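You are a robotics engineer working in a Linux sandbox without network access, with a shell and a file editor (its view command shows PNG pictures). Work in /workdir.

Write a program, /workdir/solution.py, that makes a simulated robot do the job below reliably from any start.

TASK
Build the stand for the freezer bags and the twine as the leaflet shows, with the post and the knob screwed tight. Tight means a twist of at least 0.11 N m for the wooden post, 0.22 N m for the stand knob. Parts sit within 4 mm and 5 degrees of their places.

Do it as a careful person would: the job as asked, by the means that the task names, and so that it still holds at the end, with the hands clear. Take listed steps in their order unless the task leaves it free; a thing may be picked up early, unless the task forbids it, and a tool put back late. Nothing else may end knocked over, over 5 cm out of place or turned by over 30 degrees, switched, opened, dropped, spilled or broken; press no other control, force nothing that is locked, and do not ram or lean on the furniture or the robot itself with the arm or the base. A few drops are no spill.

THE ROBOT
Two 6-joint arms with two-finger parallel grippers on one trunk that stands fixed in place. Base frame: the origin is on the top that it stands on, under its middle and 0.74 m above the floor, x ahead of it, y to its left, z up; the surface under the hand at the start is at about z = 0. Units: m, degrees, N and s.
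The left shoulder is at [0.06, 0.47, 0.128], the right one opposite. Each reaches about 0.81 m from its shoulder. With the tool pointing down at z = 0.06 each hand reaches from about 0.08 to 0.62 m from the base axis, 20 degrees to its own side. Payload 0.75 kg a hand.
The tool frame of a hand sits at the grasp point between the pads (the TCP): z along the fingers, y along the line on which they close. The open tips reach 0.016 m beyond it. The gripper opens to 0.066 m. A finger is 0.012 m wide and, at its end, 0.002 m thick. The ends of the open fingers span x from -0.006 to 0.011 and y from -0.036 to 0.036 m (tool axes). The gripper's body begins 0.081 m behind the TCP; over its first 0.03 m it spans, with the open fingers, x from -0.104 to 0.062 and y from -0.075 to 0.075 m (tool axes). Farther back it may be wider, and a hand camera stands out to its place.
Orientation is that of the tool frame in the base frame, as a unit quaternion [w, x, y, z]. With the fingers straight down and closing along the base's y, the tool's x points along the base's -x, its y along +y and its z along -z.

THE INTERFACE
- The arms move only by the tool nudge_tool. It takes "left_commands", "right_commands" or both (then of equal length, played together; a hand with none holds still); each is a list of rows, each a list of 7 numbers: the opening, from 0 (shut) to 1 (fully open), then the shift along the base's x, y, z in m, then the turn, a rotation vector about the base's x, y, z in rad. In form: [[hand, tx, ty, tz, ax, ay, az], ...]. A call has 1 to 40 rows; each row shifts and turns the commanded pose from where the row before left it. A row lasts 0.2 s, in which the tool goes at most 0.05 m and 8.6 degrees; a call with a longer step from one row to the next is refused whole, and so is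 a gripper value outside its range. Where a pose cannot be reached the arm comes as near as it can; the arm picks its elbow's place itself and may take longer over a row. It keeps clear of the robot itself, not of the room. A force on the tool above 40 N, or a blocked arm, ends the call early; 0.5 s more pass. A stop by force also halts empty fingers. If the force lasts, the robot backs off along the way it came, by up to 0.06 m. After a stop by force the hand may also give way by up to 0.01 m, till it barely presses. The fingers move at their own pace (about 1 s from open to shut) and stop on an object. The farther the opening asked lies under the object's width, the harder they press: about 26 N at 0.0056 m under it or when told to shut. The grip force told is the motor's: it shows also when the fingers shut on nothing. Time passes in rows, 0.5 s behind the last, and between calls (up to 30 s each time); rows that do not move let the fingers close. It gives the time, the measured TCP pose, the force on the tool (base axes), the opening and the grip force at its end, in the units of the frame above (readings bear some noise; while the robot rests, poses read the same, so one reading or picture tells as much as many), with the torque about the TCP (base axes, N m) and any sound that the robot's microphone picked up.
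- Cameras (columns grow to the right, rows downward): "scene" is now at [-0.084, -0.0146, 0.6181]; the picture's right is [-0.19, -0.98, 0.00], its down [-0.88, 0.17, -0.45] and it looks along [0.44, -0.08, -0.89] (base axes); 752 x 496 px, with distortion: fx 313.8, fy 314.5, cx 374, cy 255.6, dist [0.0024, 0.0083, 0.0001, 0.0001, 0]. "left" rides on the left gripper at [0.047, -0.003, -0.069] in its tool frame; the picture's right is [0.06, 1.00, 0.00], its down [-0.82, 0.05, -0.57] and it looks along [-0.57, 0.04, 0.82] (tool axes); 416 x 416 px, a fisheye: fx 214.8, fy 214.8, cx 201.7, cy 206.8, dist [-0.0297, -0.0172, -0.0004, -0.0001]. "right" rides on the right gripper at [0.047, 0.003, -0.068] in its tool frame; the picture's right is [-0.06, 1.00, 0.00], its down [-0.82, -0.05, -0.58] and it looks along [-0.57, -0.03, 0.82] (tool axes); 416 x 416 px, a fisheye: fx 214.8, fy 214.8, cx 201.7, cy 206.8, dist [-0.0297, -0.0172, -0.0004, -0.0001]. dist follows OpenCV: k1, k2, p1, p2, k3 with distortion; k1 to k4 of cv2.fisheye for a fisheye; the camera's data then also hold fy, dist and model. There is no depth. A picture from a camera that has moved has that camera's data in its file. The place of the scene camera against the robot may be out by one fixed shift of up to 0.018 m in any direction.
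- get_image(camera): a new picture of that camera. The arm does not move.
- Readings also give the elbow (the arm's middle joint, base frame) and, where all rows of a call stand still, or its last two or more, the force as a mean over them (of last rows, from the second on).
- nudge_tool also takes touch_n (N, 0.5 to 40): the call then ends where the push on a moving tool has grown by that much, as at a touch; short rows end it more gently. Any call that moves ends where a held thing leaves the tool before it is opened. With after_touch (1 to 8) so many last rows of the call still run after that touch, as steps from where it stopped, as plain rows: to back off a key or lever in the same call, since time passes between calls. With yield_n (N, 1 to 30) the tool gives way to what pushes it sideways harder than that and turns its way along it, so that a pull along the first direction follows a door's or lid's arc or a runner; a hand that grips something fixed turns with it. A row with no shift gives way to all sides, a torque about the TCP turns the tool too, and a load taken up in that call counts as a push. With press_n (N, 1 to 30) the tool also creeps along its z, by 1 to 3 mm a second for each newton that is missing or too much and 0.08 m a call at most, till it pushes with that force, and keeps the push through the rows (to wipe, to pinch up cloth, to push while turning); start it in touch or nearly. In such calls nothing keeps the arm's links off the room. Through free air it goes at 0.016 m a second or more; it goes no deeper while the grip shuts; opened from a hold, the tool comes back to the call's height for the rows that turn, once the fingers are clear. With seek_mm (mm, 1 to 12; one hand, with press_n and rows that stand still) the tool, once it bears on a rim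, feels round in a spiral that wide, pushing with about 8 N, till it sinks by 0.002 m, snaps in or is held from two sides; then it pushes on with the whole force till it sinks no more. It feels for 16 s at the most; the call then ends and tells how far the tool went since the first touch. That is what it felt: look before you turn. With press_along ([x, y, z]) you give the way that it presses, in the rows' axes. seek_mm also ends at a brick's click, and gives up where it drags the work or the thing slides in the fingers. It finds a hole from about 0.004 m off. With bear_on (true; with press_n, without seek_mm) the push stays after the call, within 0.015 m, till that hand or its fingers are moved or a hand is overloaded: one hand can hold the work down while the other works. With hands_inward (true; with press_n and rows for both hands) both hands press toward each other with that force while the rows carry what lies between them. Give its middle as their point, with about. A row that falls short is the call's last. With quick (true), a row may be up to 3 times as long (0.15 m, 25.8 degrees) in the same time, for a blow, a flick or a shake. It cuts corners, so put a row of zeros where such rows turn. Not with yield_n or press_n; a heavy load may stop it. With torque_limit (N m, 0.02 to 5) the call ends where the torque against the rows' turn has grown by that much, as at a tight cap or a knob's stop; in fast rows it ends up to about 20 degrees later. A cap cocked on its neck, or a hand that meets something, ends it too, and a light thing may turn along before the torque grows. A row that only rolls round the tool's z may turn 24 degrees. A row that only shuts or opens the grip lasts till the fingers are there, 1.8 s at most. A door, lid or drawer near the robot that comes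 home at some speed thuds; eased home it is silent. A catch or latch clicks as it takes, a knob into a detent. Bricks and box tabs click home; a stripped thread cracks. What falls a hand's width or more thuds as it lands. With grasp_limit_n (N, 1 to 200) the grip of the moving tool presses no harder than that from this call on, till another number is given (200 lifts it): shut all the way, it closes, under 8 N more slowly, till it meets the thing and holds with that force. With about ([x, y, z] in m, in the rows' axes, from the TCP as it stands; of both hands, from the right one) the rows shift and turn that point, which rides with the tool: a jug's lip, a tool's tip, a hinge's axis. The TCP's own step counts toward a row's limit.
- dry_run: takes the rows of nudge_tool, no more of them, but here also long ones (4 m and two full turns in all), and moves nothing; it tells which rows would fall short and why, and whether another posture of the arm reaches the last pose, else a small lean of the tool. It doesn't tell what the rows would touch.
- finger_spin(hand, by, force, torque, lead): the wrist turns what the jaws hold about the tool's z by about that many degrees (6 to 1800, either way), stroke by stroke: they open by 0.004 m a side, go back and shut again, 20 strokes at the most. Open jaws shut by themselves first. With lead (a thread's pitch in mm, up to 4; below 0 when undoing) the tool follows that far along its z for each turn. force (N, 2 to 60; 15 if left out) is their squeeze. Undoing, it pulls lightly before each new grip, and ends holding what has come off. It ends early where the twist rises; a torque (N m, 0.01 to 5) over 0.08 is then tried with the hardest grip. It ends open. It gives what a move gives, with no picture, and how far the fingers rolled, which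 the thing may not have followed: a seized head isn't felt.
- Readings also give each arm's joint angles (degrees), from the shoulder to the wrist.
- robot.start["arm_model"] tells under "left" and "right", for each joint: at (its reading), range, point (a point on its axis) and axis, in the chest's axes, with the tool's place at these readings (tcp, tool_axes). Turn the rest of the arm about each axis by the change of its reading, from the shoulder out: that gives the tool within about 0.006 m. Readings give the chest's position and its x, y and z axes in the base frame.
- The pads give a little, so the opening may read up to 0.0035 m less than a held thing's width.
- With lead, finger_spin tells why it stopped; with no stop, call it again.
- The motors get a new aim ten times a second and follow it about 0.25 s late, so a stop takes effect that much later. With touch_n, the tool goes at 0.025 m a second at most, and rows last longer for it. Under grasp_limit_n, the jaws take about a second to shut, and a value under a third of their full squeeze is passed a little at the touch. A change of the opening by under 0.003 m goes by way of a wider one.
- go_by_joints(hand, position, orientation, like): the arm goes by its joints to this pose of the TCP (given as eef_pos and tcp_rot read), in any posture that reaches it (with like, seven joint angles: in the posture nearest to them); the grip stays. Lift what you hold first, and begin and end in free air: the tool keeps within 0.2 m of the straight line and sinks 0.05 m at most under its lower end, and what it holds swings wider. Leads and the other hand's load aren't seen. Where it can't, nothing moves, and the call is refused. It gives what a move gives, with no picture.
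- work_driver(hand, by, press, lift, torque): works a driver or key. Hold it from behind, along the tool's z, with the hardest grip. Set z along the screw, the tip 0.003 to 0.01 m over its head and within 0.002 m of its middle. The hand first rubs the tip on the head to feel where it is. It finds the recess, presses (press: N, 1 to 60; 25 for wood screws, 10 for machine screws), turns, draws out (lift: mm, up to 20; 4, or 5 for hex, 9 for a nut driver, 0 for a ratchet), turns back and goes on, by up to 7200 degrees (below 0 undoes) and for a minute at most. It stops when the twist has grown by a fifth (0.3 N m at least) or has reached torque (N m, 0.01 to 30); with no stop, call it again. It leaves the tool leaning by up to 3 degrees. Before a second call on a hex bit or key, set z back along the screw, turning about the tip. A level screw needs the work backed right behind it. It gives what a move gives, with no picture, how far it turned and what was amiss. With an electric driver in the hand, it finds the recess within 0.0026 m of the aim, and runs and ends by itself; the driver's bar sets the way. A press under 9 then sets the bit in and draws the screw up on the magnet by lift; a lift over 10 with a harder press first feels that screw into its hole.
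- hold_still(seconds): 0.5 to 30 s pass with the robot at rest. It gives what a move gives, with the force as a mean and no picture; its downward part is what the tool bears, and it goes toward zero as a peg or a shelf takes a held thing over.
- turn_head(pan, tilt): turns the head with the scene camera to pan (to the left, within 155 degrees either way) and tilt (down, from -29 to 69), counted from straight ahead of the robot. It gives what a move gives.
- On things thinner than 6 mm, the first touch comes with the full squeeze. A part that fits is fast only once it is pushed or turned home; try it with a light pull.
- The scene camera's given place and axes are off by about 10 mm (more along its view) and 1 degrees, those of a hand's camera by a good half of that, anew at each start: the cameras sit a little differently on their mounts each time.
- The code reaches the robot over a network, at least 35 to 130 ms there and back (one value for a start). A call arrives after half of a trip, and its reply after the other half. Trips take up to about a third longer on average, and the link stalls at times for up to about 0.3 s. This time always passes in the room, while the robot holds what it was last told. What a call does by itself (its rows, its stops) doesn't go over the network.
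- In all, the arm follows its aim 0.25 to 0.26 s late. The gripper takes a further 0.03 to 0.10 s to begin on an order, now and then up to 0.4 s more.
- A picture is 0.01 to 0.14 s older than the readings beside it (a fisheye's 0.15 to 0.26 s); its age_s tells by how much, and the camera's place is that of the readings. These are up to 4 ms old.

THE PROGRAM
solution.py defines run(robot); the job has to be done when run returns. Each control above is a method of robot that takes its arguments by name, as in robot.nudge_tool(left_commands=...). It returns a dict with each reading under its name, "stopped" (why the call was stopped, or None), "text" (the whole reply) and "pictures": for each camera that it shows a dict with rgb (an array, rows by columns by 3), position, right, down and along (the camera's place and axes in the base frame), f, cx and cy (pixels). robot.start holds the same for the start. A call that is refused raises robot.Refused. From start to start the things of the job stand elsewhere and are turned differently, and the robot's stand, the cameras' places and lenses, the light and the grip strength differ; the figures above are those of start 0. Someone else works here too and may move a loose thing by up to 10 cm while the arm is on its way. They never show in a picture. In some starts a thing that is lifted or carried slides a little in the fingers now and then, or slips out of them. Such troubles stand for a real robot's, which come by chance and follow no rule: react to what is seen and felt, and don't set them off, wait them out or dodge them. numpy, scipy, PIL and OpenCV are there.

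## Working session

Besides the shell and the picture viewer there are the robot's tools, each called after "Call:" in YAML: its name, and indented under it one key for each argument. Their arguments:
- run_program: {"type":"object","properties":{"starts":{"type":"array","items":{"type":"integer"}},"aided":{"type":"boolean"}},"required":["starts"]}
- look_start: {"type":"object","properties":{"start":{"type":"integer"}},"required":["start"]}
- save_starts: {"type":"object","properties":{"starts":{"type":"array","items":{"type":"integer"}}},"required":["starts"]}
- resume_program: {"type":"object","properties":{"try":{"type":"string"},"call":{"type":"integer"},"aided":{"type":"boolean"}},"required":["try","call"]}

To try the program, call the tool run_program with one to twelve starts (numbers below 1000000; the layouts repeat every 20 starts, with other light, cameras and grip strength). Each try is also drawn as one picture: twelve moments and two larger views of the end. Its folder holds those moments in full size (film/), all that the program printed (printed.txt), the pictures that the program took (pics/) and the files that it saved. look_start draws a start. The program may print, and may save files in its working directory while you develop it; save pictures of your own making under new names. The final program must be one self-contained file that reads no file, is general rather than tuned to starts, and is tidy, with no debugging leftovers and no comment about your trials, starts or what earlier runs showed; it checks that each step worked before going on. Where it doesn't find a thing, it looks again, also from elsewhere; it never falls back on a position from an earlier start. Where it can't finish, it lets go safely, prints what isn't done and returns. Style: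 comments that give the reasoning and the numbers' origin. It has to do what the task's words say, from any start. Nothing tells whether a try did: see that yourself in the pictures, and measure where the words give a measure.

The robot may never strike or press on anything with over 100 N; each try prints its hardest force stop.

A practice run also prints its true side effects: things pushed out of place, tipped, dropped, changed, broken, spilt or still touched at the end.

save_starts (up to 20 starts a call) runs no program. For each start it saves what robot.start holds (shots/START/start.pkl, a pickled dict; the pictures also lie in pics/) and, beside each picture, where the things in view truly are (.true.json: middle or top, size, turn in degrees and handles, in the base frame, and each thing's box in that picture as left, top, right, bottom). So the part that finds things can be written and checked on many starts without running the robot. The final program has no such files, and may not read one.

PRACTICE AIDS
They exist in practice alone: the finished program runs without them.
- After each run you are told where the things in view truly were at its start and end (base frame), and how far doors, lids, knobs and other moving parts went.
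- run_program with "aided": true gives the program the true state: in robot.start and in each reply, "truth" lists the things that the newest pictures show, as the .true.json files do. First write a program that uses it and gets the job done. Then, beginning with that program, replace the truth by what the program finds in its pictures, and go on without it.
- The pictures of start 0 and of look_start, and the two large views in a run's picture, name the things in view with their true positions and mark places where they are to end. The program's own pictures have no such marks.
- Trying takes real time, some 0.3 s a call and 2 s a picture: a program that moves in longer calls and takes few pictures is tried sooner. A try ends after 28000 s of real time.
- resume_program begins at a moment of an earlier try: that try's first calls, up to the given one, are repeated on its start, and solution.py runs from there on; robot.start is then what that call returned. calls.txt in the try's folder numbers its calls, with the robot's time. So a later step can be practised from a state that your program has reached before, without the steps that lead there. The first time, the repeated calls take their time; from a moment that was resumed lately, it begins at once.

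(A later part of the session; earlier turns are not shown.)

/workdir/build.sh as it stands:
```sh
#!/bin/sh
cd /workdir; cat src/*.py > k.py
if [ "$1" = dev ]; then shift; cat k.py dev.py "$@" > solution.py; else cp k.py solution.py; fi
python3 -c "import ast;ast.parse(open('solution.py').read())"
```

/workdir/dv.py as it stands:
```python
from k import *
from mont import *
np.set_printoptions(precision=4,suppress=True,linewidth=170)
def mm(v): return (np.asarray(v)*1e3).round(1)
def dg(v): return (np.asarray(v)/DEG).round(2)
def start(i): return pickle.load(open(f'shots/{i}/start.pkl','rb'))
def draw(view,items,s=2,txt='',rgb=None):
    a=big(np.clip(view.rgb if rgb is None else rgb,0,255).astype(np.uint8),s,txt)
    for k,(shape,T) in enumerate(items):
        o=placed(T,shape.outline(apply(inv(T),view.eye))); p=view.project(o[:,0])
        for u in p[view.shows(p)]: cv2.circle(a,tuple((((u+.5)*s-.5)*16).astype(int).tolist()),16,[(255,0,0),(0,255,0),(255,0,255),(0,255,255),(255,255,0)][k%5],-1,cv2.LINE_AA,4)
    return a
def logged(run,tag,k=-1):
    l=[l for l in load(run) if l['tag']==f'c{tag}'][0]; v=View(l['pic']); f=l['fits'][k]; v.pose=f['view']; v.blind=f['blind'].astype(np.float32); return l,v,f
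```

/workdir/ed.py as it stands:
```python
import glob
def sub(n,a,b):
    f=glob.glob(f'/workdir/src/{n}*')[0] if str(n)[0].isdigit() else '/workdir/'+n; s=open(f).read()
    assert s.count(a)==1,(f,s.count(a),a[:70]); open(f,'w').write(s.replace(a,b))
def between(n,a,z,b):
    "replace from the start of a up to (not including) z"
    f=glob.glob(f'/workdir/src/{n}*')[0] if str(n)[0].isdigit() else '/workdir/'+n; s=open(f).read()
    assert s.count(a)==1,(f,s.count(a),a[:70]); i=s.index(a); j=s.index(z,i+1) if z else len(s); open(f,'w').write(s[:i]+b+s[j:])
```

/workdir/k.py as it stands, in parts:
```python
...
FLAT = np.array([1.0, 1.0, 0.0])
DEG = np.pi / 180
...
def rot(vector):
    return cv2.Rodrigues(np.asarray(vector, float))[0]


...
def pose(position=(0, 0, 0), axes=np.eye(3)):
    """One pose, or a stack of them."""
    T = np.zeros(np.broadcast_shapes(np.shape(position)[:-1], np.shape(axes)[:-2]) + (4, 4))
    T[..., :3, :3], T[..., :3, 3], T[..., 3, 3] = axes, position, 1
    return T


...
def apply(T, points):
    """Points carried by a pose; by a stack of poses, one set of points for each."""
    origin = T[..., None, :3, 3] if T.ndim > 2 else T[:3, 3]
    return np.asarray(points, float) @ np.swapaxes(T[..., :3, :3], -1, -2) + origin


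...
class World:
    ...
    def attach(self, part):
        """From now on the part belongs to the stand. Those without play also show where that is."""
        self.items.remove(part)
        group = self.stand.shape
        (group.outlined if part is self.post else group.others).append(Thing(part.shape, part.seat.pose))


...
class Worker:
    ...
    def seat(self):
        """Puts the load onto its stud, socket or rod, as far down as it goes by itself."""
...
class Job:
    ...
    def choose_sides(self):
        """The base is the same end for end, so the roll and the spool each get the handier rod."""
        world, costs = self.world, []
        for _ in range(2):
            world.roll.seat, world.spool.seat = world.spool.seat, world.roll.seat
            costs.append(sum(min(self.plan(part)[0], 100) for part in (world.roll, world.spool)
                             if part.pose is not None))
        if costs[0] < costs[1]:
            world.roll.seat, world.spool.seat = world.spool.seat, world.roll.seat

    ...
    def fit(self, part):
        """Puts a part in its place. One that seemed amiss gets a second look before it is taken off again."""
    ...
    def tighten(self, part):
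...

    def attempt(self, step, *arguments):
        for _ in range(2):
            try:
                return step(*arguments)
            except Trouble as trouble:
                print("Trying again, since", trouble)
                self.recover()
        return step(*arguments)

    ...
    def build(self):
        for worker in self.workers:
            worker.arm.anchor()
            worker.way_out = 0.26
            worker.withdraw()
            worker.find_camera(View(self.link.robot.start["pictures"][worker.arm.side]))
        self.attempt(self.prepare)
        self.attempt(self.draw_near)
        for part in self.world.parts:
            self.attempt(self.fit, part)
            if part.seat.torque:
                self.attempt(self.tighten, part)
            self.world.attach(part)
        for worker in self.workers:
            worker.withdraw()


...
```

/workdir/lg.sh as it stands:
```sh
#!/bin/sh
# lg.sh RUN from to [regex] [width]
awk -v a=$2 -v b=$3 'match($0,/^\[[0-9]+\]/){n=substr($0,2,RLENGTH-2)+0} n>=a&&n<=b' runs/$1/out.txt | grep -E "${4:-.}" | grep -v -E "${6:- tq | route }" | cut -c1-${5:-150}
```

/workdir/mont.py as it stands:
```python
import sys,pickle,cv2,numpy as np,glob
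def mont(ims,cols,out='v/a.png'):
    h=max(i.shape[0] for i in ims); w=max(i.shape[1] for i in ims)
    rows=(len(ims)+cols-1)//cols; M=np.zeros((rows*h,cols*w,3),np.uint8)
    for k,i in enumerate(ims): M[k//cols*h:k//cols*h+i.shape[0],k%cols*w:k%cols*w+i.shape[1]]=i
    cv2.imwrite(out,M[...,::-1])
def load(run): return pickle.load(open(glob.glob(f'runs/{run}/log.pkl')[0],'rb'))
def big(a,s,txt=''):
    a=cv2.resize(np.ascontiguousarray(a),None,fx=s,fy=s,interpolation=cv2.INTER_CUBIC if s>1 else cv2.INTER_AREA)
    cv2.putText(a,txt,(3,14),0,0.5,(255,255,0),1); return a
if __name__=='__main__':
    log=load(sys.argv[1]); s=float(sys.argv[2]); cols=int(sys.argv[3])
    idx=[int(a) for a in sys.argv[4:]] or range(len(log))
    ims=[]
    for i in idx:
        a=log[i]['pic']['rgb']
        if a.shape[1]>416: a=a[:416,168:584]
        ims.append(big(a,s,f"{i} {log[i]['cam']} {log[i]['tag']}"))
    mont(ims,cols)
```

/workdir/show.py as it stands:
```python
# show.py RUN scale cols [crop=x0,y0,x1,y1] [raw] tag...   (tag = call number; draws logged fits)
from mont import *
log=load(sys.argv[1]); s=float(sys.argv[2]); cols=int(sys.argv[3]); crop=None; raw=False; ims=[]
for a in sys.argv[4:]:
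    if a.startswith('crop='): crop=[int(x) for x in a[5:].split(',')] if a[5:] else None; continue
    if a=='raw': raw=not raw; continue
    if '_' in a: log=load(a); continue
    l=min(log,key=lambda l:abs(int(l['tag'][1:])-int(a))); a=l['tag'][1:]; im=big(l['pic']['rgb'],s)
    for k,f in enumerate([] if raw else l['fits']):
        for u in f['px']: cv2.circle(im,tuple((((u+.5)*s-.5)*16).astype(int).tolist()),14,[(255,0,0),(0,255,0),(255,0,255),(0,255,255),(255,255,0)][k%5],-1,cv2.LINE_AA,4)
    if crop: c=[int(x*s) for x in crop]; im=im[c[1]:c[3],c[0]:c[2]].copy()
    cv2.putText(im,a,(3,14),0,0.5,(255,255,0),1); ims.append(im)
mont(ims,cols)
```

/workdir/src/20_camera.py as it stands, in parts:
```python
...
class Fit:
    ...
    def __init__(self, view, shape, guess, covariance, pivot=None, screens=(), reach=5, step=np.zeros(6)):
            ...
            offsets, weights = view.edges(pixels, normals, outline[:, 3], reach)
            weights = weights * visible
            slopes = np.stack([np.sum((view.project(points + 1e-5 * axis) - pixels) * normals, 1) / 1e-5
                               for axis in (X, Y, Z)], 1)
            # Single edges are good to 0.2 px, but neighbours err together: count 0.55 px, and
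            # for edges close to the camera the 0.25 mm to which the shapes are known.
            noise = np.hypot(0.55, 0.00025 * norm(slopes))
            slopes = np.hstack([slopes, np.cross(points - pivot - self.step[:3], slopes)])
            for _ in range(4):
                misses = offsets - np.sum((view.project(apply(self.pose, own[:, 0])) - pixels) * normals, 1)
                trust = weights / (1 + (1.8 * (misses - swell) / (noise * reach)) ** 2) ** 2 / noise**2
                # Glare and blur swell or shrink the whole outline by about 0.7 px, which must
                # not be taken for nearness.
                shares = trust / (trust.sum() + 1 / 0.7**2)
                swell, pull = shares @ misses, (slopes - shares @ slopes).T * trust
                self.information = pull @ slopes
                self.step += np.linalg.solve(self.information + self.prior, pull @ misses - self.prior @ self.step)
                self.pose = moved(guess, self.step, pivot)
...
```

```bash
cd /workdir && cat > p.py <<'EOF'
from ed import *
sub(80,"""            self.attempt(self.fit, part)
            if part.seat.torque:
                self.attempt(self.tighten, part)
            self.world.attach(part)
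""","""            self.attempt(self.add, part)
""")
sub(80,"    def attempt(",'''    def add(self, part):
        self.fit(part)
        if part.seat.torque:
            self.tighten(part)
        self.world.attach(part)

    def attempt(''')
sub(80,"for _ in range(2):\n            try:","for _ in range(4):\n            try:")
EOF
python3 p.py && ./build.sh dev
```

```text
(no output)
```

Call:
run_program:
  starts: [4,5,1,11,12,13,14,15,16,17,18,19]
  aided: true

```text
start 4: the program ran to its end; ended at 434 s after 350 calls; force stops 0; side effects: none; picture: runs/029_start4/film.png
truly, at the start (base frame, m): marble base middle [0.297, -0.087, 0.02], turned -92.0 degrees; pointed rod middle [0.335, 0.308, 0.093], turned -80.0 degrees; pointed rod middle [0.345, 0.255, 0.093], turned -80.0 degrees; freezer bag roll middle [0.178, 0.046, 0.065], turned -14.0 degrees; twine spool middle [0.404, -0.219, 0.05], turned -145.0 degrees; wooden yoke middle [0.256, -0.387, 0.021], turned -95.0 degrees; wooden post middle [0.355, 0.196, 0.085], turned 100.0 degrees; stand knob middle [0.44, -0.097, 0.012], turned -145.0 degrees; post tray middle [0.306, 0.244, 0.017], turned -80.0 degrees; bag stand leaflet middle [0.591, -0.034, 0.133], turned -92.0 degrees; refill tray middle [0.306, -0.391, 0.01], turned -95.0 degrees
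truly, at the end (base frame, m): marble base middle [0.261, -0.138, 0.02], turned -92.0 degrees; pointed rod middle [0.335, 0.308, 0.093], turned -80.0 degrees; pointed rod middle [0.345, 0.255, 0.093], turned -80.0 degrees; freezer bag roll middle [0.178, 0.046, 0.065], turned -14.0 degrees; twine spool middle [0.404, -0.219, 0.05], turned -145.0 degrees; wooden yoke middle [0.256, -0.387, 0.021], turned -95.0 degrees; wooden post middle [0.261, -0.138, 0.107], turned -23.0 degrees; stand knob middle [0.44, -0.097, 0.012], turned -145.0 degrees; post tray middle [0.306, 0.244, 0.017], turned -80.0 degrees; refill tray middle [0.306, -0.391, 0.01], turned -95.0 degrees; bag stand leaflet middle [0.591, -0.034, 0.133], turned -92.0 degrees
[314] Trying again, since the rod is not where it was
[323] Trying again, since the rod is not where it was
[332] Trying again, since the rod is not where it was
[341] Trying again, since the rod is not where it was
[350] Given up, since the rod is not where it was

start 5: the program ran to its end; ended at 1018 s after 825 calls; force stops 0; side effects: none; picture: runs/029_start5/film.png
truly, at the start (base frame, m): marble base middle [0.341, -0.044, 0.02], turned -143.0 degrees; pointed rod middle [0.376, 0.25, 0.093], turned -98.0 degrees; pointed rod middle [0.369, 0.197, 0.093], turned -98.0 degrees; freezer bag roll middle [0.184, -0.376, 0.065], turned 141.0 degrees; twine spool middle [0.379, -0.205, 0.05], turned 31.0 degrees; wooden yoke middle [0.285, -0.398, 0.021], turned -81.0 degrees; wooden post middle [0.361, 0.137, 0.085], turned 82.0 degrees; stand knob middle [0.294, 0.136, 0.016], turned 127.0 degrees; post tray middle [0.329, 0.198, 0.017], turned -98.0 degrees; bag stand leaflet middle [0.585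, -0.095, 0.133], turned -87.0 degrees; refill tray middle [0.334, -0.39, 0.01], turned -81.0 degrees
truly, at the end (base frame, m): marble base middle [0.335, -0.053, 0.02], turned -142.0 degrees; pointed rod middle [0.386, -0.014, 0.095], turned -120.0 degrees; pointed rod middle [0.285, -0.093, 0.095], turned -149.0 degrees; freezer bag roll middle [0.283, -0.093, 0.091], turned 44.0 degrees; twine spool middle [0.384, -0.014, 0.076], turned 23.0 degrees; wooden yoke middle [0.336, -0.053, 0.171], turned -142.0 degrees; wooden post middle [0.335, -0.053, 0.107], turned 72.0 degrees; stand knob middle [0.294, 0.136, 0.016], turned 127.0 degrees; post tray middle [0.329, 0.198, 0.017], turned -98.0 degrees; refill tray middle [0.334, -0.39, 0.01], turned -81.0 degrees; bag stand leaflet middle [0.585, -0.095, 0.133], turned -87.0 degrees
[779] Trying again, since no hand can bring the knob to its seat
[792] Trying again, since the knob is not where it was
[802] Trying again, since the knob is not where it was
[811] Trying again, since the knob is not where it was
[825] Given up, since the knob is not where it was

start 1: the program ran to its end; ended at 1138 s after 946 calls; force stops 0; side effects: none; picture: runs/029_start1/film.png
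truly, at the start (base frame, m): marble base middle [0.386, -0.028, 0.02], turned -138.0 degrees; pointed rod middle [0.395, 0.341, 0.093], turned -78.0 degrees; pointed rod middle [0.406, 0.288, 0.093], turned -78.0 degrees; freezer bag roll middle [0.423, -0.258, 0.069], turned -129.0 degrees; twine spool middle [0.22, -0.242, 0.05], turned 8.0 degrees; wooden yoke middle [0.337, -0.272, 0.021], turned -89.0 degrees; wooden post middle [0.418, 0.229, 0.085], turned 102.0 degrees; stand knob middle [0.216, 0.055, 0.012], turned -177.0 degrees; post tray middle [0.367, 0.276, 0.017], turned -78.0 degrees; refill tray middle [0.387, -0.271, 0.01], turned -89.0 degrees; bag stand leaflet middle [0.628, 0.029, 0.133], turned -89.0 degrees
truly, at the end (base frame, m): marble base middle [0.314, -0.036, 0.02], turned -144.0 degrees; pointed rod middle [0.367, 0.001, 0.095], turned -115.0 degrees; pointed rod middle [0.262, -0.074, 0.095], turned -160.0 degrees; freezer bag roll middle [0.262, -0.074, 0.091], turned -93.0 degrees; twine spool middle [0.367, 0.003, 0.076], turned -32.0 degrees; wooden yoke middle [0.314, -0.036, 0.171], turned 36.0 degrees; wooden post middle [0.314, -0.036, 0.107], turned 2.0 degrees; stand knob middle [0.314, -0.036, 0.188], turned 145.0 degrees; post tray middle [0.367, 0.276, 0.017], turned -78.0 degrees; refill tray middle [0.387, -0.271, 0.01], turned -89.0 degrees; blue dish cloth middle [0.29, -0.748, 0.019], its own corners [[0.385, -0.808, 0.004], [0.338, -0.716, 0.002], [0.253, -0.657, 0.001], [0.249, -0.858, 0.002]], 26% lying open
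[633] Trying again, since the twine spool does not sit right
[946] The stand is built.

start 11: the program ran to its end; ended at 1049 s after 896 calls; force stops 0; side effects: none; picture: runs/029_start11/film.png
truly, at the start (base frame, m): marble base middle [0.206, 0.061, 0.02], turned 133.0 degrees; pointed rod middle [0.378, 0.384, 0.093], turned -105.0 degrees; pointed rod middle [0.364, 0.332, 0.093], turned -105.0 degrees; freezer bag roll middle [0.445, -0.245, 0.065], turned -134.0 degrees; twine spool middle [0.156, -0.176, 0.05], turned 127.0 degrees; wooden yoke middle [0.255, -0.245, 0.021], turned -90.0 degrees; wooden post middle [0.349, 0.274, 0.085], turned 75.0 degrees; stand knob middle [0.427, 0.038, 0.012], turned 53.0 degrees; post tray middle [0.324, 0.338, 0.017], turned -105.0 degrees; refill tray middle [0.305, -0.245, 0.01], turned -90.0 degrees; blue dish cloth middle [0.24, -0.698, 0.019], its own corners [[0.335, -0.759, 0.004], [0.288, -0.667, 0.002], [0.203, -0.607, 0.001], [0.198, -0.808, 0.002]], 26% lying open
truly, at the end (base frame, m): marble base middle [0.205, 0.061, 0.02], turned 132.0 degrees; pointed rod middle [0.163, 0.109, 0.095], turned -168.0 degrees; pointed rod middle [0.246, 0.012, 0.095], turned -108.0 degrees; freezer bag roll middle [0.248, 0.012, 0.091], turned -92.0 degrees; twine spool middle [0.162, 0.108, 0.076], turned 95.0 degrees; wooden yoke middle [0.205, 0.06, 0.171], turned 128.0 degrees; wooden post middle [0.205, 0.061, 0.107], turned 49.0 degrees; stand knob middle [0.205, 0.061, 0.188], turned 17.0 degrees; post tray middle [0.324, 0.338, 0.017], turned -105.0 degrees; refill tray middle [0.305, -0.245, 0.01], turned -90.0 degrees; blue dish cloth middle [0.24, -0.698, 0.019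], its own corners [[0.335, -0.759, 0.004], [0.288, -0.667, 0.002], [0.203, -0.607, 0.001], [0.198, -0.808, 0.002]], 26% lying open
[896] The stand is built.

start 12: the program ran to its end; ended at 1034 s after 891 calls; force stops 0; side effects: none; picture: runs/029_start12/film.png
truly, at the start (base frame, m): marble base middle [0.221, 0.044, 0.02], turned 15.0 degrees; pointed rod middle [0.395, 0.3, 0.093], turned -126.0 degrees; pointed rod middle [0.363, 0.257, 0.093], turned -126.0 degrees; freezer bag roll middle [0.392, 0.072, 0.065], turned 23.0 degrees; twine spool middle [0.381, -0.158, 0.05], turned -38.0 degrees; wooden yoke middle [0.273, -0.338, 0.021], turned -72.0 degrees; wooden post middle [0.328, 0.208, 0.085], turned 54.0 degrees; stand knob middle [0.253, 0.259, 0.016], turned 157.0 degrees; post tray middle [0.329, 0.277, 0.017], turned -126.0 degrees; bag stand leaflet middle [0.594, 0.06, 0.133], turned -89.0 degrees; refill tray middle [0.321, -0.322, 0.01], turned -72.0 degrees
truly, at the end (base frame, m): marble base middle [0.221, 0.044, 0.02], turned 15.0 degrees; pointed rod middle [0.283, 0.059, 0.095], turned -127.0 degrees; pointed rod middle [0.159, 0.028, 0.095], turned 128.0 degrees; freezer bag roll middle [0.282, 0.06, 0.091], turned -39.0 degrees; twine spool middle [0.158, 0.028, 0.076], turned -23.0 degrees; wooden yoke middle [0.221, 0.043, 0.171], turned 13.0 degrees; wooden post middle [0.221, 0.044, 0.107], turned 82.0 degrees; stand knob middle [0.221, 0.044, 0.188], turned 69.0 degrees; refill tray middle [0.321, -0.322, 0.01], turned -72.0 degrees; post tray middle [0.329, 0.277, 0.017], turned -126.0 degrees; blue dish cloth middle [0.24, -0.748, 0.019], its own corners [[0.335, -0.809, 0.004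], [0.288, -0.716, 0.002], [0.203, -0.657, 0.001], [0.199, -0.858, 0.002]], 26% lying open
[891] The stand is built.

start 13: the program ran to its end; ended at 1083 s after 970 calls; force stops 0; side effects: none; picture: runs/029_start13/film.png
truly, at the start (base frame, m): marble base middle [0.261, 0.011, 0.02], turned 53.0 degrees; pointed rod middle [0.297, 0.312, 0.093], turned -92.0 degrees; pointed rod middle [0.294, 0.259, 0.093], turned -92.0 degrees; freezer bag roll middle [0.366, -0.157, 0.065], turned -16.0 degrees; twine spool middle [0.377, -0.271, 0.05], turned 98.0 degrees; wooden yoke middle [0.205, -0.295, 0.021], turned -90.0 degrees; wooden post middle [0.292, 0.199, 0.085], turned 88.0 degrees; stand knob middle [0.391, 0.274, 0.012], turned 101.0 degrees; post tray middle [0.254, 0.256, 0.017], turned -92.0 degrees; bag stand leaflet middle [0.519, 0.009, 0.133], turned -93.0 degrees; refill tray middle [0.255, -0.295, 0.01], turned -90.0 degrees
truly, at the end (base frame, m): marble base middle [0.261, 0.011, 0.02], turned 53.0 degrees; pointed rod middle [0.3, 0.062, 0.095], turned -141.0 degrees; pointed rod middle [0.223, -0.04, 0.095], turned -159.0 degrees; freezer bag roll middle [0.3, 0.064, 0.091], turned -68.0 degrees; twine spool middle [0.223, -0.038, 0.076], turned 135.0 degrees; wooden yoke middle [0.261, 0.011, 0.171], turned 52.0 degrees; wooden post middle [0.261, 0.011, 0.107], turned -10.0 degrees; stand knob middle [0.261, 0.011, 0.188], turned 124.0 degrees; refill tray middle [0.255, -0.295, 0.01], turned -90.0 degrees; post tray middle [0.254, 0.256, 0.017], turned -92.0 degrees; blue dish cloth middle [0.19, -0.748, 0.019], its own corners [[0.285, -0.809, 0.004], [0.238, -0.716, 0.002], [0.153, -0.657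, 0.001], [0.149, -0.858, 0.002]], 26% lying open
[970] The stand is built.

start 14: the program ran to its end; ended at 1081 s after 912 calls; force stops 0; side effects: none; picture: runs/029_start14/film.png
truly, at the start (base frame, m): marble base middle [0.199, 0.061, 0.02], turned -29.0 degrees; pointed rod middle [0.337, 0.421, 0.093], turned -68.0 degrees; pointed rod middle [0.357, 0.372, 0.093], turned -68.0 degrees; freezer bag roll middle [0.167, -0.324, 0.065], turned -155.0 degrees; twine spool middle [0.377, -0.017, 0.05], turned 12.0 degrees; wooden yoke middle [0.295, -0.192, 0.021], turned -94.0 degrees; wooden post middle [0.38, 0.316, 0.085], turned 112.0 degrees; stand knob middle [0.401, 0.07, 0.012], turned -69.0 degrees; blue dish cloth middle [0.24, -0.698, 0.019], its own corners [[0.335, -0.759, 0.004], [0.288, -0.667, 0.002], [0.203, -0.607, 0.001], [0.198, -0.808, 0.002]], 26% lying open; post tray middle [0.322, 0.353, 0.017], turned -68.0 degrees; refill tray middle [0.344, -0.195, 0.01], turned -94.0 degrees
truly, at the end (base frame, m): marble base middle [0.2, 0.062, 0.02], turned -29.0 degrees; pointed rod middle [0.144, 0.092, 0.095], turned -141.0 degrees; pointed rod middle [0.256, 0.031, 0.095], turned -82.0 degrees; freezer bag roll middle [0.257, 0.03, 0.091], turned 132.0 degrees; twine spool middle [0.146, 0.089, 0.076], turned -16.0 degrees; wooden yoke middle [0.2, 0.061, 0.171], turned -29.0 degrees; wooden post middle [0.2, 0.062, 0.107], turned 50.0 degrees; stand knob middle [0.2, 0.062, 0.188], turned -113.0 degrees; post tray middle [0.322, 0.353, 0.017], turned -68.0 degrees; refill tray middle [0.344, -0.195, 0.01], turned -94.0 degrees; blue dish cloth middle [0.24, -0.698, 0.019], its own corners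 [[0.335, -0.759, 0.004], [0.288, -0.667, 0.002], [0.203, -0.607, 0.001], [0.198, -0.808, 0.002]], 26% lying open
[753] Trying again, since the knob does not show on the stand
[912] The stand is built.

start 15: the program ran to its end; ended at 1168 s after 1049 calls; force stops 0; side effects: none; picture: runs/029_start15/film.png
truly, at the start (base frame, m): marble base middle [0.269, -0.069, 0.02], turned -133.0 degrees; pointed rod middle [0.294, 0.251, 0.093], turned -92.0 degrees; pointed rod middle [0.292, 0.197, 0.093], turned -92.0 degrees; freezer bag roll middle [0.092, -0.297, 0.065], turned -113.0 degrees; twine spool middle [0.393, -0.398, 0.05], turned 96.0 degrees; wooden yoke middle [0.205, -0.345, 0.021], turned -90.0 degrees; wooden post middle [0.291, 0.137, 0.085], turned 88.0 degrees; stand knob middle [0.385, 0.193, 0.012], turned 96.0 degrees; post tray middle [0.252, 0.194, 0.017], turned -92.0 degrees; bag stand leaflet middle [0.526, -0.046, 0.133], turned -90.0 degrees; refill tray middle [0.255, -0.345, 0.01], turned -90.0 degrees
truly, at the end (base frame, m): marble base middle [0.269, -0.071, 0.02], turned -135.0 degrees; pointed rod middle [0.314, -0.026, 0.095], turned -113.0 degrees; pointed rod middle [0.224, -0.117, 0.095], turned -165.0 degrees; freezer bag roll middle [0.314, -0.026, 0.091], turned -8.0 degrees; twine spool middle [0.225, -0.116, 0.076], turned 156.0 degrees; wooden yoke middle [0.269, -0.071, 0.171], turned -135.0 degrees; wooden post middle [0.269, -0.071, 0.107], turned -1.0 degrees; stand knob middle [0.269, -0.071, 0.188], turned 137.0 degrees; refill tray middle [0.255, -0.345, 0.01], turned -90.0 degrees; post tray middle [0.252, 0.194, 0.017], turned -92.0 degrees
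[588] Trying again, since the twine spool is not where it was
[1049] The stand is built.

start 16: the program ran to its end; ended at 709 s after 613 calls; force stops 0; side effects: bs roll tray tipped; bs bags is still touched; picture: runs/029_start16/film.png
truly, at the start (base frame, m): marble base middle [0.231, -0.021, 0.02], turned -144.0 degrees; pointed rod middle [0.323, 0.29, 0.093], turned -86.0 degrees; pointed rod middle [0.327, 0.237, 0.093], turned -86.0 degrees; freezer bag roll middle [0.281, -0.203, 0.07], turned -102.0 degrees; twine spool middle [0.373, -0.226, 0.05], turned -39.0 degrees; wooden yoke middle [0.206, -0.289, 0.021], turned -84.0 degrees; wooden post middle [0.332, 0.177, 0.085], turned 94.0 degrees; stand knob middle [0.326, 0.398, 0.012], turned -45.0 degrees; bag stand leaflet middle [0.532, -0.108, 0.133], turned -92.0 degrees; post tray middle [0.288, 0.23, 0.017], turned -86.0 degrees; refill tray middle [0.255, -0.284, 0.01], turned -84.0 degrees
truly, at the end (base frame, m): marble base middle [0.232, -0.022, 0.02], turned -144.0 degrees; pointed rod middle [0.284, 0.016, 0.095], turned -126.0 degrees; pointed rod middle [0.179, -0.055, 0.095], turned -152.0 degrees; freezer bag roll middle [0.179, -0.103, 0.26], turned 65.0 degrees; twine spool middle [0.378, -0.225, 0.05], turned -39.0 degrees; wooden yoke middle [0.018, -0.142, 0.005], turned -36.0 degrees; wooden post middle [0.232, -0.022, 0.107], turned -69.0 degrees; stand knob middle [0.326, 0.398, 0.012], turned -45.0 degrees; refill tray middle [0.189, -0.101, 0.099], turned -73.0 degrees; post tray middle [0.288, 0.23, 0.017], turned -86.0 degrees; bag stand leaflet middle [0.532, -0.108, 0.133], turned -92.0 degrees
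[485] Trying again, since the base is not where it was
[586] Trying again, since the bag roll does not go down
[595] Trying again, since the base is not where it was
[604] Trying again, since the base is not where it was
[613] Given up, since the base is not where it was

start 17: the program ran to its end; ended at 59 s after 60 calls; force stops 0; side effects: none; picture: runs/029_start17/film.png
truly, at the start (base frame, m): marble base middle [0.286, 0.041, 0.02], turned 27.0 degrees; pointed rod middle [0.35, 0.365, 0.093], turned -85.0 degrees; pointed rod middle [0.354, 0.311, 0.093], turned -85.0 degrees; freezer bag roll middle [0.376, -0.376, 0.065], turned 72.0 degrees; twine spool middle [0.16, -0.127, 0.05], turned 14.0 degrees; wooden yoke middle [0.273, -0.207, 0.021], turned -87.0 degrees; wooden post middle [0.36, 0.251, 0.085], turned 95.0 degrees; stand knob middle [0.178, 0.22, 0.012], turned 106.0 degrees; post tray middle [0.315, 0.303, 0.017], turned -85.0 degrees; bag stand leaflet middle [0.566, 0.102, 0.133], turned -97.0 degrees; refill tray middle [0.323, -0.204, 0.01], turned -87.0 degrees
truly, at the end (base frame, m): marble base middle [0.286, 0.041, 0.02], turned 27.0 degrees; pointed rod middle [0.35, 0.365, 0.093], turned -85.0 degrees; pointed rod middle [0.354, 0.311, 0.093], turned -85.0 degrees; freezer bag roll middle [0.376, -0.376, 0.065], turned 72.0 degrees; twine spool middle [0.16, -0.127, 0.05], turned 14.0 degrees; wooden yoke middle [0.273, -0.207, 0.021], turned -87.0 degrees; wooden post middle [0.36, 0.251, 0.085], turned 95.0 degrees; stand knob middle [0.178, 0.22, 0.012], turned 106.0 degrees; post tray middle [0.315, 0.303, 0.017], turned -85.0 degrees; refill tray middle [0.323, -0.204, 0.01], turned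 -87.0 degrees; bag stand leaflet middle [0.566, 0.102, 0.133], turned -97.0 degrees
[60] Given up, since the right hand is caught

start 18: the program ran to its end; ended at 1178 s after 1058 calls; force stops 0; side effects: bs rod1 is still touched; picture: runs/029_start18/film.png
truly, at the start (base frame, m): marble base middle [0.322, -0.071, 0.02], turned -80.0 degrees; pointed rod middle [0.377, 0.264, 0.093], turned -80.0 degrees; pointed rod middle [0.386, 0.21, 0.093], turned -80.0 degrees; freezer bag roll middle [0.433, -0.408, 0.065], turned 82.0 degrees; twine spool middle [0.152, -0.13, 0.05], turned 137.0 degrees; wooden yoke middle [0.267, -0.361, 0.021], turned -96.0 degrees; wooden post middle [0.396, 0.151, 0.085], turned 100.0 degrees; stand knob middle [0.153, -0.018, 0.012], turned -176.0 degrees; post tray middle [0.347, 0.2, 0.017], turned -80.0 degrees; bag stand leaflet middle [0.584, -0.164, 0.133], turned -86.0 degrees; refill tray middle [0.316, -0.366, 0.01], turned -96.0 degrees
truly, at the end (base frame, m): marble base middle [0.321, -0.07, 0.02], turned -80.0 degrees; pointed rod middle [0.377, 0.264, 0.093], turned -80.0 degrees; pointed rod middle [0.328, -0.113, 0.139], turned 162.0 degrees; freezer bag roll middle [0.433, -0.408, 0.065], turned 82.0 degrees; twine spool middle [0.152, -0.13, 0.05], turned 137.0 degrees; wooden yoke middle [0.267, -0.361, 0.021], turned -96.0 degrees; wooden post middle [0.321, -0.07, 0.107], turned -10.0 degrees; stand knob middle [0.153, -0.018, 0.012], turned -176.0 degrees; bag stand leaflet middle [0.584, -0.164, 0.133], turned -86.0 degrees; refill tray middle [0.316, -0.366, 0.01], turned -96.0 degrees; post tray middle [0.347, 0.2, 0.017], turned -80.0 degrees
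[455] Trying again, since the rod does not go down
[597] Trying again, since the rod does not go down
[741] Trying again, since the rod does not go down
[891] Trying again, since the rod does not go down
[1058] Given up, since the rod does not go down

start 19: the program ran to its end; ended at 43 s after 49 calls; force stops 0; side effects: none; picture: runs/029_start19/film.png
truly, at the start (base frame, m): marble base middle [0.218, -0.001, 0.02], turned -159.0 degrees; pointed rod middle [0.302, 0.285, 0.093], turned -77.0 degrees; pointed rod middle [0.314, 0.232, 0.093], turned -77.0 degrees; freezer bag roll middle [0.276, -0.155, 0.065], turned 59.0 degrees; twine spool middle [0.127, -0.189, 0.05], turned -3.0 degrees; wooden yoke middle [0.211, -0.307, 0.021], turned -93.0 degrees; wooden post middle [0.328, 0.174, 0.085], turned 103.0 degrees; stand knob middle [0.284, 0.394, 0.012], turned 89.0 degrees; bag stand leaflet middle [0.505, -0.02, 0.133], turned -91.0 degrees; post tray middle [0.276, 0.219, 0.017], turned -77.0 degrees; refill tray middle [0.261, -0.31, 0.01], turned -93.0 degrees
truly, at the end (base frame, m): marble base middle [0.218, -0.001, 0.02], turned -159.0 degrees; pointed rod middle [0.302, 0.285, 0.093], turned -77.0 degrees; pointed rod middle [0.314, 0.232, 0.093], turned -77.0 degrees; freezer bag roll middle [0.276, -0.155, 0.065], turned 59.0 degrees; twine spool middle [0.127, -0.189, 0.05], turned -3.0 degrees; wooden yoke middle [0.211, -0.307, 0.021], turned -93.0 degrees; wooden post middle [0.328, 0.174, 0.085], turned 103.0 degrees; stand knob middle [0.284, 0.394, 0.012], turned 89.0 degrees; bag stand leaflet middle [0.505, -0.02, 0.133], turned -91.0 degrees; post tray middle [0.276, 0.219, 0.017], turned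 -77.0 degrees; refill tray middle [0.261, -0.31, 0.01], turned -93.0 degrees
[49] Given up, since the right hand is caught
```

```bash
cd /workdir
./lg.sh 029_start17 0 70 "." 170; ./lg.sh 029_start19 0 70 "." 170 | head -1; python3 - <<'EOF'
from dv import *
for i in range(20):
    s=start(i); print(i,*[(s[k+'_eef_pos'],round(s[k+'_joint angles'][3])) for k in('left','right')]) if i in(17,19,3) or min(s['left_eef_pos'][2],s['right_eef_pos'][2])<.2 else 0
EOF
./lg.sh 029_start16 425 490 "spot|glide|load|SLIDE|route" 170
```

```text
[31]   glide False 3/0/0.7 3/4/1.1 3/3/1.1 3/0/1.1 3/1/1.8 3/0/1.8 3/-7/0.9 3/27/5.2 11/-3/10.4 10/2/13.9 F 2.6
[39]   glide False 3/2/13.6 3/-3/12.2 3/-4/11.8 3/1/11.2 3/-1/10.2 3/-1/9.4 3/-16/5.2 F 1.0
[60]   glide False 3/1/1.1 3/4/1.2 3/9/2.1 5/-3/3.7 3/1/2.5 3/0/3.0 4/8/5.0 8/2/7.9 9/-4/9.5 6/1/8.6 F 2.3
Given up, since the right hand is caught
[16]   glide False 3/2/0.6 3/2/0.0 3/3/0.0 4/4/0.1 6/5/0.3 8/6/3.1 11/6/6.5 10/-3/6.8 12/2/7.3 F -2.3
3 ([0.3255, 0.2625, 0.2856], 82) ([0.2865, -0.0374, 0.2649], 32)
17 ([0.3771, 0.2864, 0.2256], 88) ([0.2893, -0.0024, 0.2234], 25)
19 ([0.2957, 0.1942, 0.263], 81) ([0.3493, -0.0483, 0.2236], 34)
[427]   glide True 3/3/1.5 3/3/0.4 4/5/0.3 2/1/1.1 F 1.1
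[433]   glide True 3/4/1.3 4/2/0.8 6/6/0.6 5/6/0.7 3/4/0.9 F 4.3
[435]  load 0.96:18/0.85:15 w 0.009 slid (0.1 0.1 0.1) <-0.1 -0.4 -0.0> err(1.1 1.7 -1.2) tilt0 z0.006
[447]  spot rod 0.85:48 moved (0.2 0.3 -1.2) <0.1 0.1> err(0.7 2.0 -1.7) tilt0 z0.006
[455]  spot bag roll 0.92:98 moved (-0.8 -3.2 6.3) <0.4 0.1> err(1.3 1.2 1.3) tilt1 z0.005
[467]  spot bag roll 0.91:89 moved (-0.8 -0.0 -0.1) <0.6 0.1> err(0.5 1.2 1.2) tilt1 z0.005
[479]   glide True 3/1/1.7 3/1/2.2 3/4/2.1 3/2/1.9 4/4/1.9 6/6/2.2 10/9/1.9 12/12/1.5 F -6.8
[481]  load 0.59:47/0.88:70 w 0.0461 slid (1.5 0.2 -0.4) <0.9 -6.3 -0.2> err(0.8 0.4 1.3) tilt6 z0.042
[485]  load 0.89:71/0.89:71 w 0.046 slid (0.1 0.1 0.0) <0.2 -0.8 -0.0> err(0.4 0.3 1.4) tilt1 z0.198
```

```bash
cd /workdir && python3 show.py 029_start16 1 4 raw 455 467 481 485; python3 - <<'EOF'
from dv import *
for r in('020_start36',):
    for t in load(r)[0]['truth']:
        if t['name'] in('freezer bag roll','refill tray'): print(t['name'],t['centre'],t['yaw'],t['tilt'],t['foot_top_z'])
print(np.min([[start(i)[k+'_eef_pos'][2] for k in('left','right')] for i in range(20)],0))
# parts that stand on a tray, in the tray's frame
import glob
for r in sorted(glob.glob('runs/0[12][09]_start*')):
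    if r[5:8] not in('019','020'): continue
    tr=load(r[5:])[0]['truth']
    for t in tr:
        if 'tray' in t['name']:
            T=pose(np.array(t['centre'])*FLAT,rot(Z*t['yaw']*DEG))
            for u in tr:
                p=apply(inv(T),u['centre'])
                if u['name'] in('freezer bag roll','twine spool','stand knob') and abs(p[0])<.135 and abs(p[1])<.125: print(r[-2:],t['name'],u['name'],mm(p[:2]),u['foot_top_z'][0],u['tilt'])
EOF
```

```text
freezer bag roll [0.281, -0.203, 0.07] -102.0 1 [0.005, 0.135]
refill tray [0.255, -0.284, 0.01] -84.0 0 [0.0, 0.02]
[0.2241 0.2033]
21 refill tray freezer bag roll [-12.4  36.2] 0.004 0
22 refill tray twine spool [-130.  102.] 0.0 0
25 post tray stand knob [ 66.3 -26. ] 0.004 0
26 refill tray twine spool [18.4 50. ] 0.004 0
29 refill tray freezer bag roll [119. 116.] 0.0 0
32 post tray stand knob [ 59.2 -50.9] 0.004 0
33 refill tray twine spool [-24. 122.] 0.0 0
36 refill tray freezer bag roll [-77.8  34.3] 0.005 1
36 refill tray twine spool [-45.3 123.4] 0.0 0
38 refill tray freezer bag roll [ 29.5 120.7] 0.0 0
46 refill tray twine spool [17.4 50. ] 0.004 0
```

View /workdir/v/a.png

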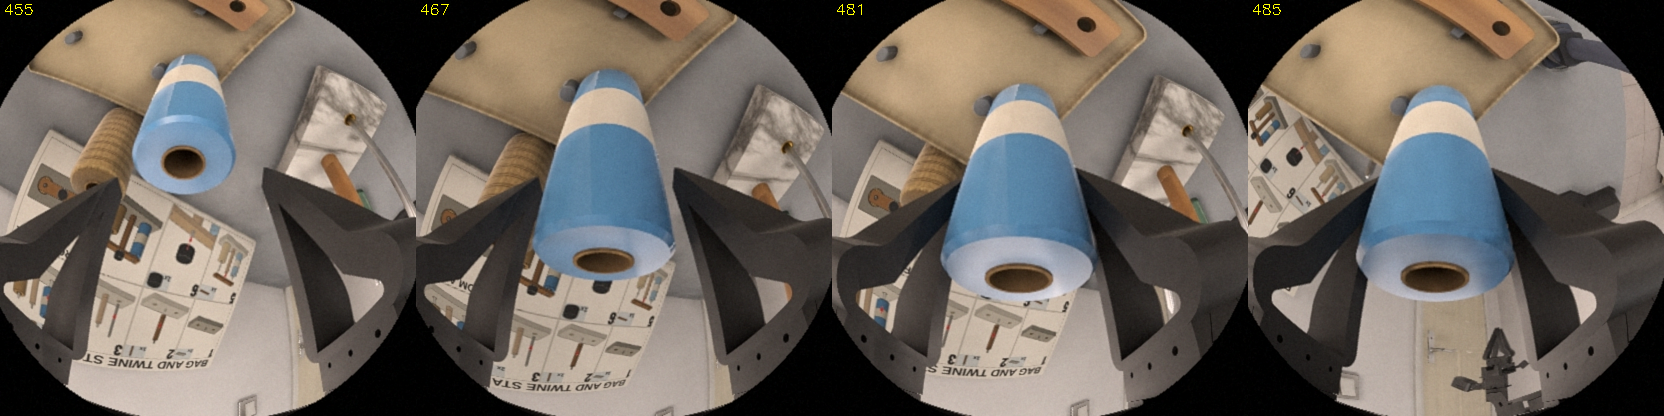

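```bash
cd /workdir && ./lg.sh 029_start4 285 330 "spot|route" 150; ./lg.sh 029_start18 270 400 "spot|load|foot|sight l|False" 130 | head -24; ./lg.sh 029_start14 745 755 "spot|sight" 130; ./lg.sh 029_start5 760 825 "spot|find|survey" 130; python3 show.py 029_start4 1 4 301 314 323 029_start14 753
```

```text
[305]  spot post 0.85:75 moved (-0.1 -0.3 -0.5) <-0.0 -0.3> err(-7.0 -1.5 -0.5) tilt0 z0.026
[278]  spot post 0.89:78 moved (-0.2 0.0 -1.3) <0.2 -0.1> err(3.1 -1.5 -1.3) tilt0 z0.026
[287]  spot rod 0.93:48 moved (2.7 -2.0 0.3) <0.0 0.8> err(4.5 2.3 -2.5) tilt0 z0.004
[299]  spot rod 0.95:51 moved (0.0 -0.2 0.8) <-0.3 0.9> err(4.6 2.1 -1.8) tilt0 z0.004
[314]  load 0.90:11/0.90:11 w 0.0067 slid (0.6 0.4 0.7) <0.0 0.0 -0.0> err(5.7 2.3 -3.0) tilt1 z0.065
[319]  load 0.67:8/0.65:10 w 0.0067 slid (-1.5 -0.3 -2.0) <-0.0 -0.0 0.0> err(2.4 -6.4 0.6) tilt1 z0.044
[319]  sight left True 0.84:127 moved (-0.4 0.6) err(2.6 -0.9 0.0) tilt0 z0.0 trim (0.2 0.2 0.7) <-0.0 0.1 0.0>
[325]  load 0.77:9/0.77:9 w 0.0067 slid (1.2 0.5 1.5) <0.0 0.0 -0.0> err(3.5 -5.9 -2.9) tilt1 z0.037
[325]  sight left True 0.60:34 moved (-0.4 0.3) err(2.2 -0.6 0.0) tilt0 z0.0 trim (-0.4 0.2 -0.0) <0.0 0.1 0.1>
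[325]  foot <-0.0 0.0 -0.0> err(3.4 -5.8 -1.9) tilt1 z0.037
[330]   glide False 3/4/0.6 4/0/4.3 F -0.1
[332]  load 0.62:8/1.00:13 w 0.0067 slid (-3.3 0.2 -3.3) <-0.0 0.0 0.0> err(4.1 -7.1 2.6) tilt1 z0.026
[332]  sight left False 0.45:20 moved (0.0 0.0) err(2.2 -0.6 0.0) tilt0 z0.0 trim (-0.4 0.2 -0.0) <0.0 0.1 0.1>
[342]  load 0.97:13/0.97:13 w 0.0067 slid (-0.0 0.0 -0.0) <-0.0 0.0 0.0> err(4.0 -6.7 2.3) tilt0 z0.043
[342]  sight left True 0.55:33 moved (-0.0 0.1) err(2.2 -0.5 0.0) tilt0 z0.0 trim (-0.2 -0.1 -0.0) <-0.0 0.2 0.1>
[342]  foot <-0.0 0.0 -0.0> err(3.7 -6.5 2.2) tilt0 z0.043
[355]   glide False 3/-0/2.7 3/-0/2.5 3/-0/2.5 3/0/2.2 F -1.7
[357]  load 0.92:12/0.92:12 w 0.0067 slid (-0.1 -0.3 -0.0) <-0.0 0.0 0.0> err(3.1 -6.3 2.6) tilt1 z0.026
[357]  sight left False 0.41:20 moved (0.0 0.0) err(2.2 -0.5 0.0) tilt0 z0.0 trim (-0.2 -0.1 -0.0) <-0.0 0.2 0.1>
[367]  load 1.00:12/1.00:12 w 0.0064 slid (0.0 -0.1 0.0) <-0.0 0.0 0.0> err(3.1 -6.9 2.2) tilt1 z0.037
[367]  sight left True 0.60:34 moved (-0.1 0.1) err(2.1 -0.4 0.0) tilt0 z0.0 trim (-0.2 0.0 0.1) <0.0 0.1 0.0>
[367]  foot <0.0 -0.0 0.0> err(3.2 -7.0 2.1) tilt1 z0.037
[379]   glide False 3/-0/2.0 3/0/2.1 3/0/1.3 3/-0/2.1 3/0/1.4 3/0/0.9 F -1.1
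[381]  load 0.92:11/1.00:12 w 0.0064 slid (0.0 0.0 -0.0) <0.0 -0.0 -0.0> err(3.4 -7.2 2.0) tilt1 z0.026
[381]  sight left True 0.46:23 moved (0.3 0.1) err(2.4 -0.3 0.0) tilt0 z0.0 trim (-0.2 -0.5 -0.1) <-0.2 0.1 0.0>
[753]  sight left True 1.00:82 moved (-0.1 -0.1) err(0.8 -0.3 0.0) tilt0 z0.0 trim (-0.1 -0.2 -0.3) <0.1 0.0 -0.0>
[753]  spot knob 0.50:22 moved (0.0 0.0 0.0) <0.0 0.0> err(0.8 -0.3 -0.3) tilt0 z0.182
[768]  spot yoke 1.00:77 moved (2.4 0.7 -0.9) <-0.1 -0.1> err(-4.5 0.1 -0.9) tilt0 z0.166
[773]   find knob 0.57 err(-1.5 0.9 0.0) tilt0 z0.004 0.2s
[776]   find knob 0.39 err(-2.8 5.0 0.0) tilt0 z0.004 0.2s
[779] survey base:6 tray:2 tray:12 knob:75
[782]   find knob 0.57 err(-2.5 0.7 0.0) tilt0 z0.004 0.2s
[785]   find knob 0.52 err(-9.5 2.5 0.0) tilt0 z0.004 0.2s
[788] survey base:6 tray:2 tray:12 knob:8
[792]  spot knob 0.35:16 moved (0.0 0.0 0.0) <0.0 0.0> err(-1.5 8.1 0.0) tilt0 z0.004
[797] survey base:6 tray:2 tray:12 knob:3
[802]  spot knob 0.24:11 moved (0.0 0.0 0.0) <0.0 0.0> err(-3.3 0.8 0.0) tilt0 z0.004
[807] survey base:6 tray:2 tray:12 knob:3
[811]  spot knob 0.32:14 moved (0.0 0.0 0.0) <0.0 0.0> err(-3.1 0.8 0.0) tilt0 z0.004
[816]   find knob 0.58 err(-3.4 0.5 0.0) tilt0 z0.004 0.1s
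[819]   find knob 0.31 err(34.5 27.0 0.0) tilt0 z0.004 0.2s
[822] survey base:6 tray:2 tray:12 knob:8
[825]  spot knob 0.35:16 moved (0.0 0.0 0.0) <0.0 0.0> err(-0.1 8.3 0.0) tilt0 z0.004
```

View /workdir/v/a.png

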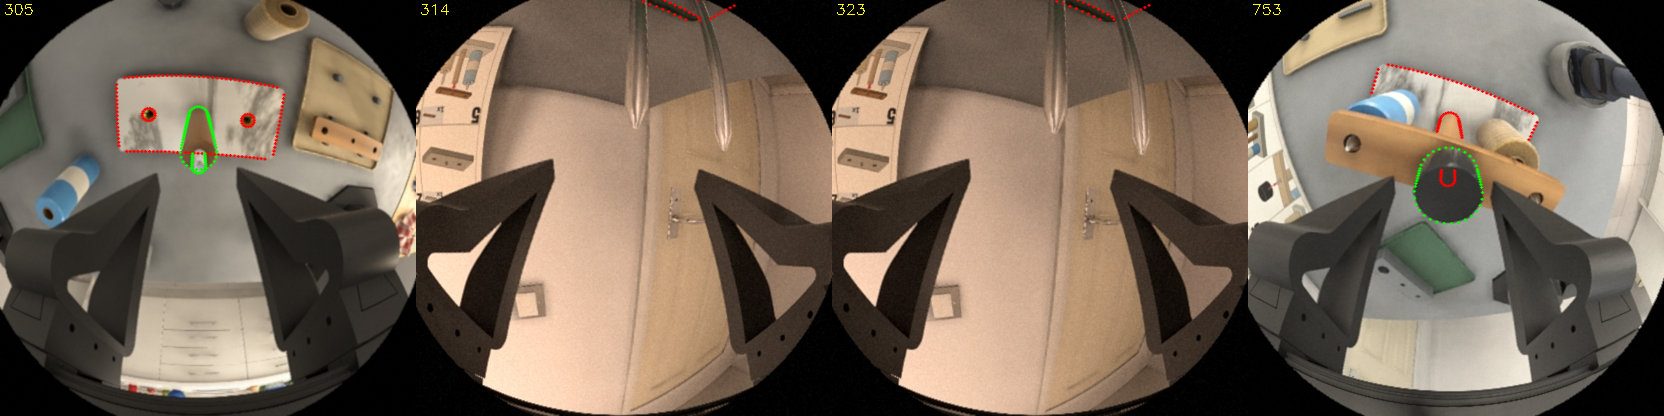

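```bash
cd /workdir && grep -h "sight" runs/02[4-9]_*/out.txt | awk -F'[()]' '{split($2,a," "); if (a[1]^2+a[2]^2>500) print}' | cut -c1-70; grep -n "sight" runs/029_start4/out.txt | head -12 | cut -c1-90;  python3 show.py 029_start5 1.5 3 crop=60,20,360,300 792 802 crop=200,60,500,340 raw 795
```

```text
[15]  sight head True 0.79:67 moved (-23.3 -9.3) err(-2.2 -3.2 0.0) ti
[15]  sight head True 0.94:80 moved (-27.8 3.9) err(-1.5 -18.6 0.0) ti
[13]  sight head True 0.95:81 moved (-26.9 6.0) err(-0.1 -16.5 0.0) ti
[13]  sight head True 0.94:80 moved (-24.3 6.8) err(2.1 -15.5 0.0) til
[30]  sight left True 0.93:83 moved (-2.0 -26.0) err(-2.5 -1.6 0.0) ti
[32]  sight left True 0.90:90 moved (-49.7 -16.6) err(2.2 -0.1 0.0) ti
[27]  sight head True 0.94:96 moved (-31.4 3.4) err(6.1 -1.4 0.0) tilt
[26]  sight head True 0.91:77 moved (-31.3 -6.8) err(-10.0 -0.6 0.0) t
[30]  sight left True 0.96:84 moved (0.9 -25.4) err(-4.1 -1.3 0.0) til
[44]  sight right True 0.96:96 moved (-34.3 -38.9) err(-1.2 9.7 0.0) t
4:[27]  sight head True 0.90:92 moved (-21.9 0.5) err(-5.0 24.1 0.0) tilt0 z0.0 trim (-0.0
7:[30]  sight left True 0.96:84 moved (0.9 -25.4) err(-4.1 -1.3 0.0) tilt0 z0.0 trim (-1.9
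9:[33]  sight left True 0.92:88 moved (1.3 -2.5) err(-2.8 -3.8 0.0) tilt0 z0.0 trim (0.6 -
11:[36]  sight left True 0.92:78 moved (-0.1 0.0) err(-2.9 -3.8 0.0) tilt0 z0.0 trim (0.2 
13:[39]  sight left True 0.91:86 moved (1.0 0.5) err(-1.9 -3.3 0.0) tilt0 z0.0 trim (0.1 1
16:[44]  sight right True 0.96:96 moved (-34.3 -38.9) err(-1.2 9.7 0.0) tilt0 z0.0 trim (0
18:[47]  sight right True 0.98:123 moved (0.4 -4.0) err(-0.8 5.7 0.0) tilt0 z0.0 trim (0.0
20:[50]  sight right True 1.00:125 moved (-0.4 0.1) err(-1.2 5.8 0.0) tilt0 z0.0 trim (0.0
22:[53]  sight right True 1.00:100 moved (-2.4 -0.0) err(-3.6 5.8 0.0) tilt0 z0.0 trim (-0
26:[57]  sight head True 0.93:95 moved (-1.1 -4.5) err(-4.7 1.3 0.0) tilt0 z0.0 trim (-0.2
36:[95]  sight left True 1.00:96 moved (-1.4 -1.7) err(-6.1 -0.4 0.0) tilt0 z0.0 trim (0.2
40:[105]  sight left True 0.91:50 moved (0.6 -0.4) err(-5.5 -0.8 0.0) tilt0 z0.0 trim (0.2
```

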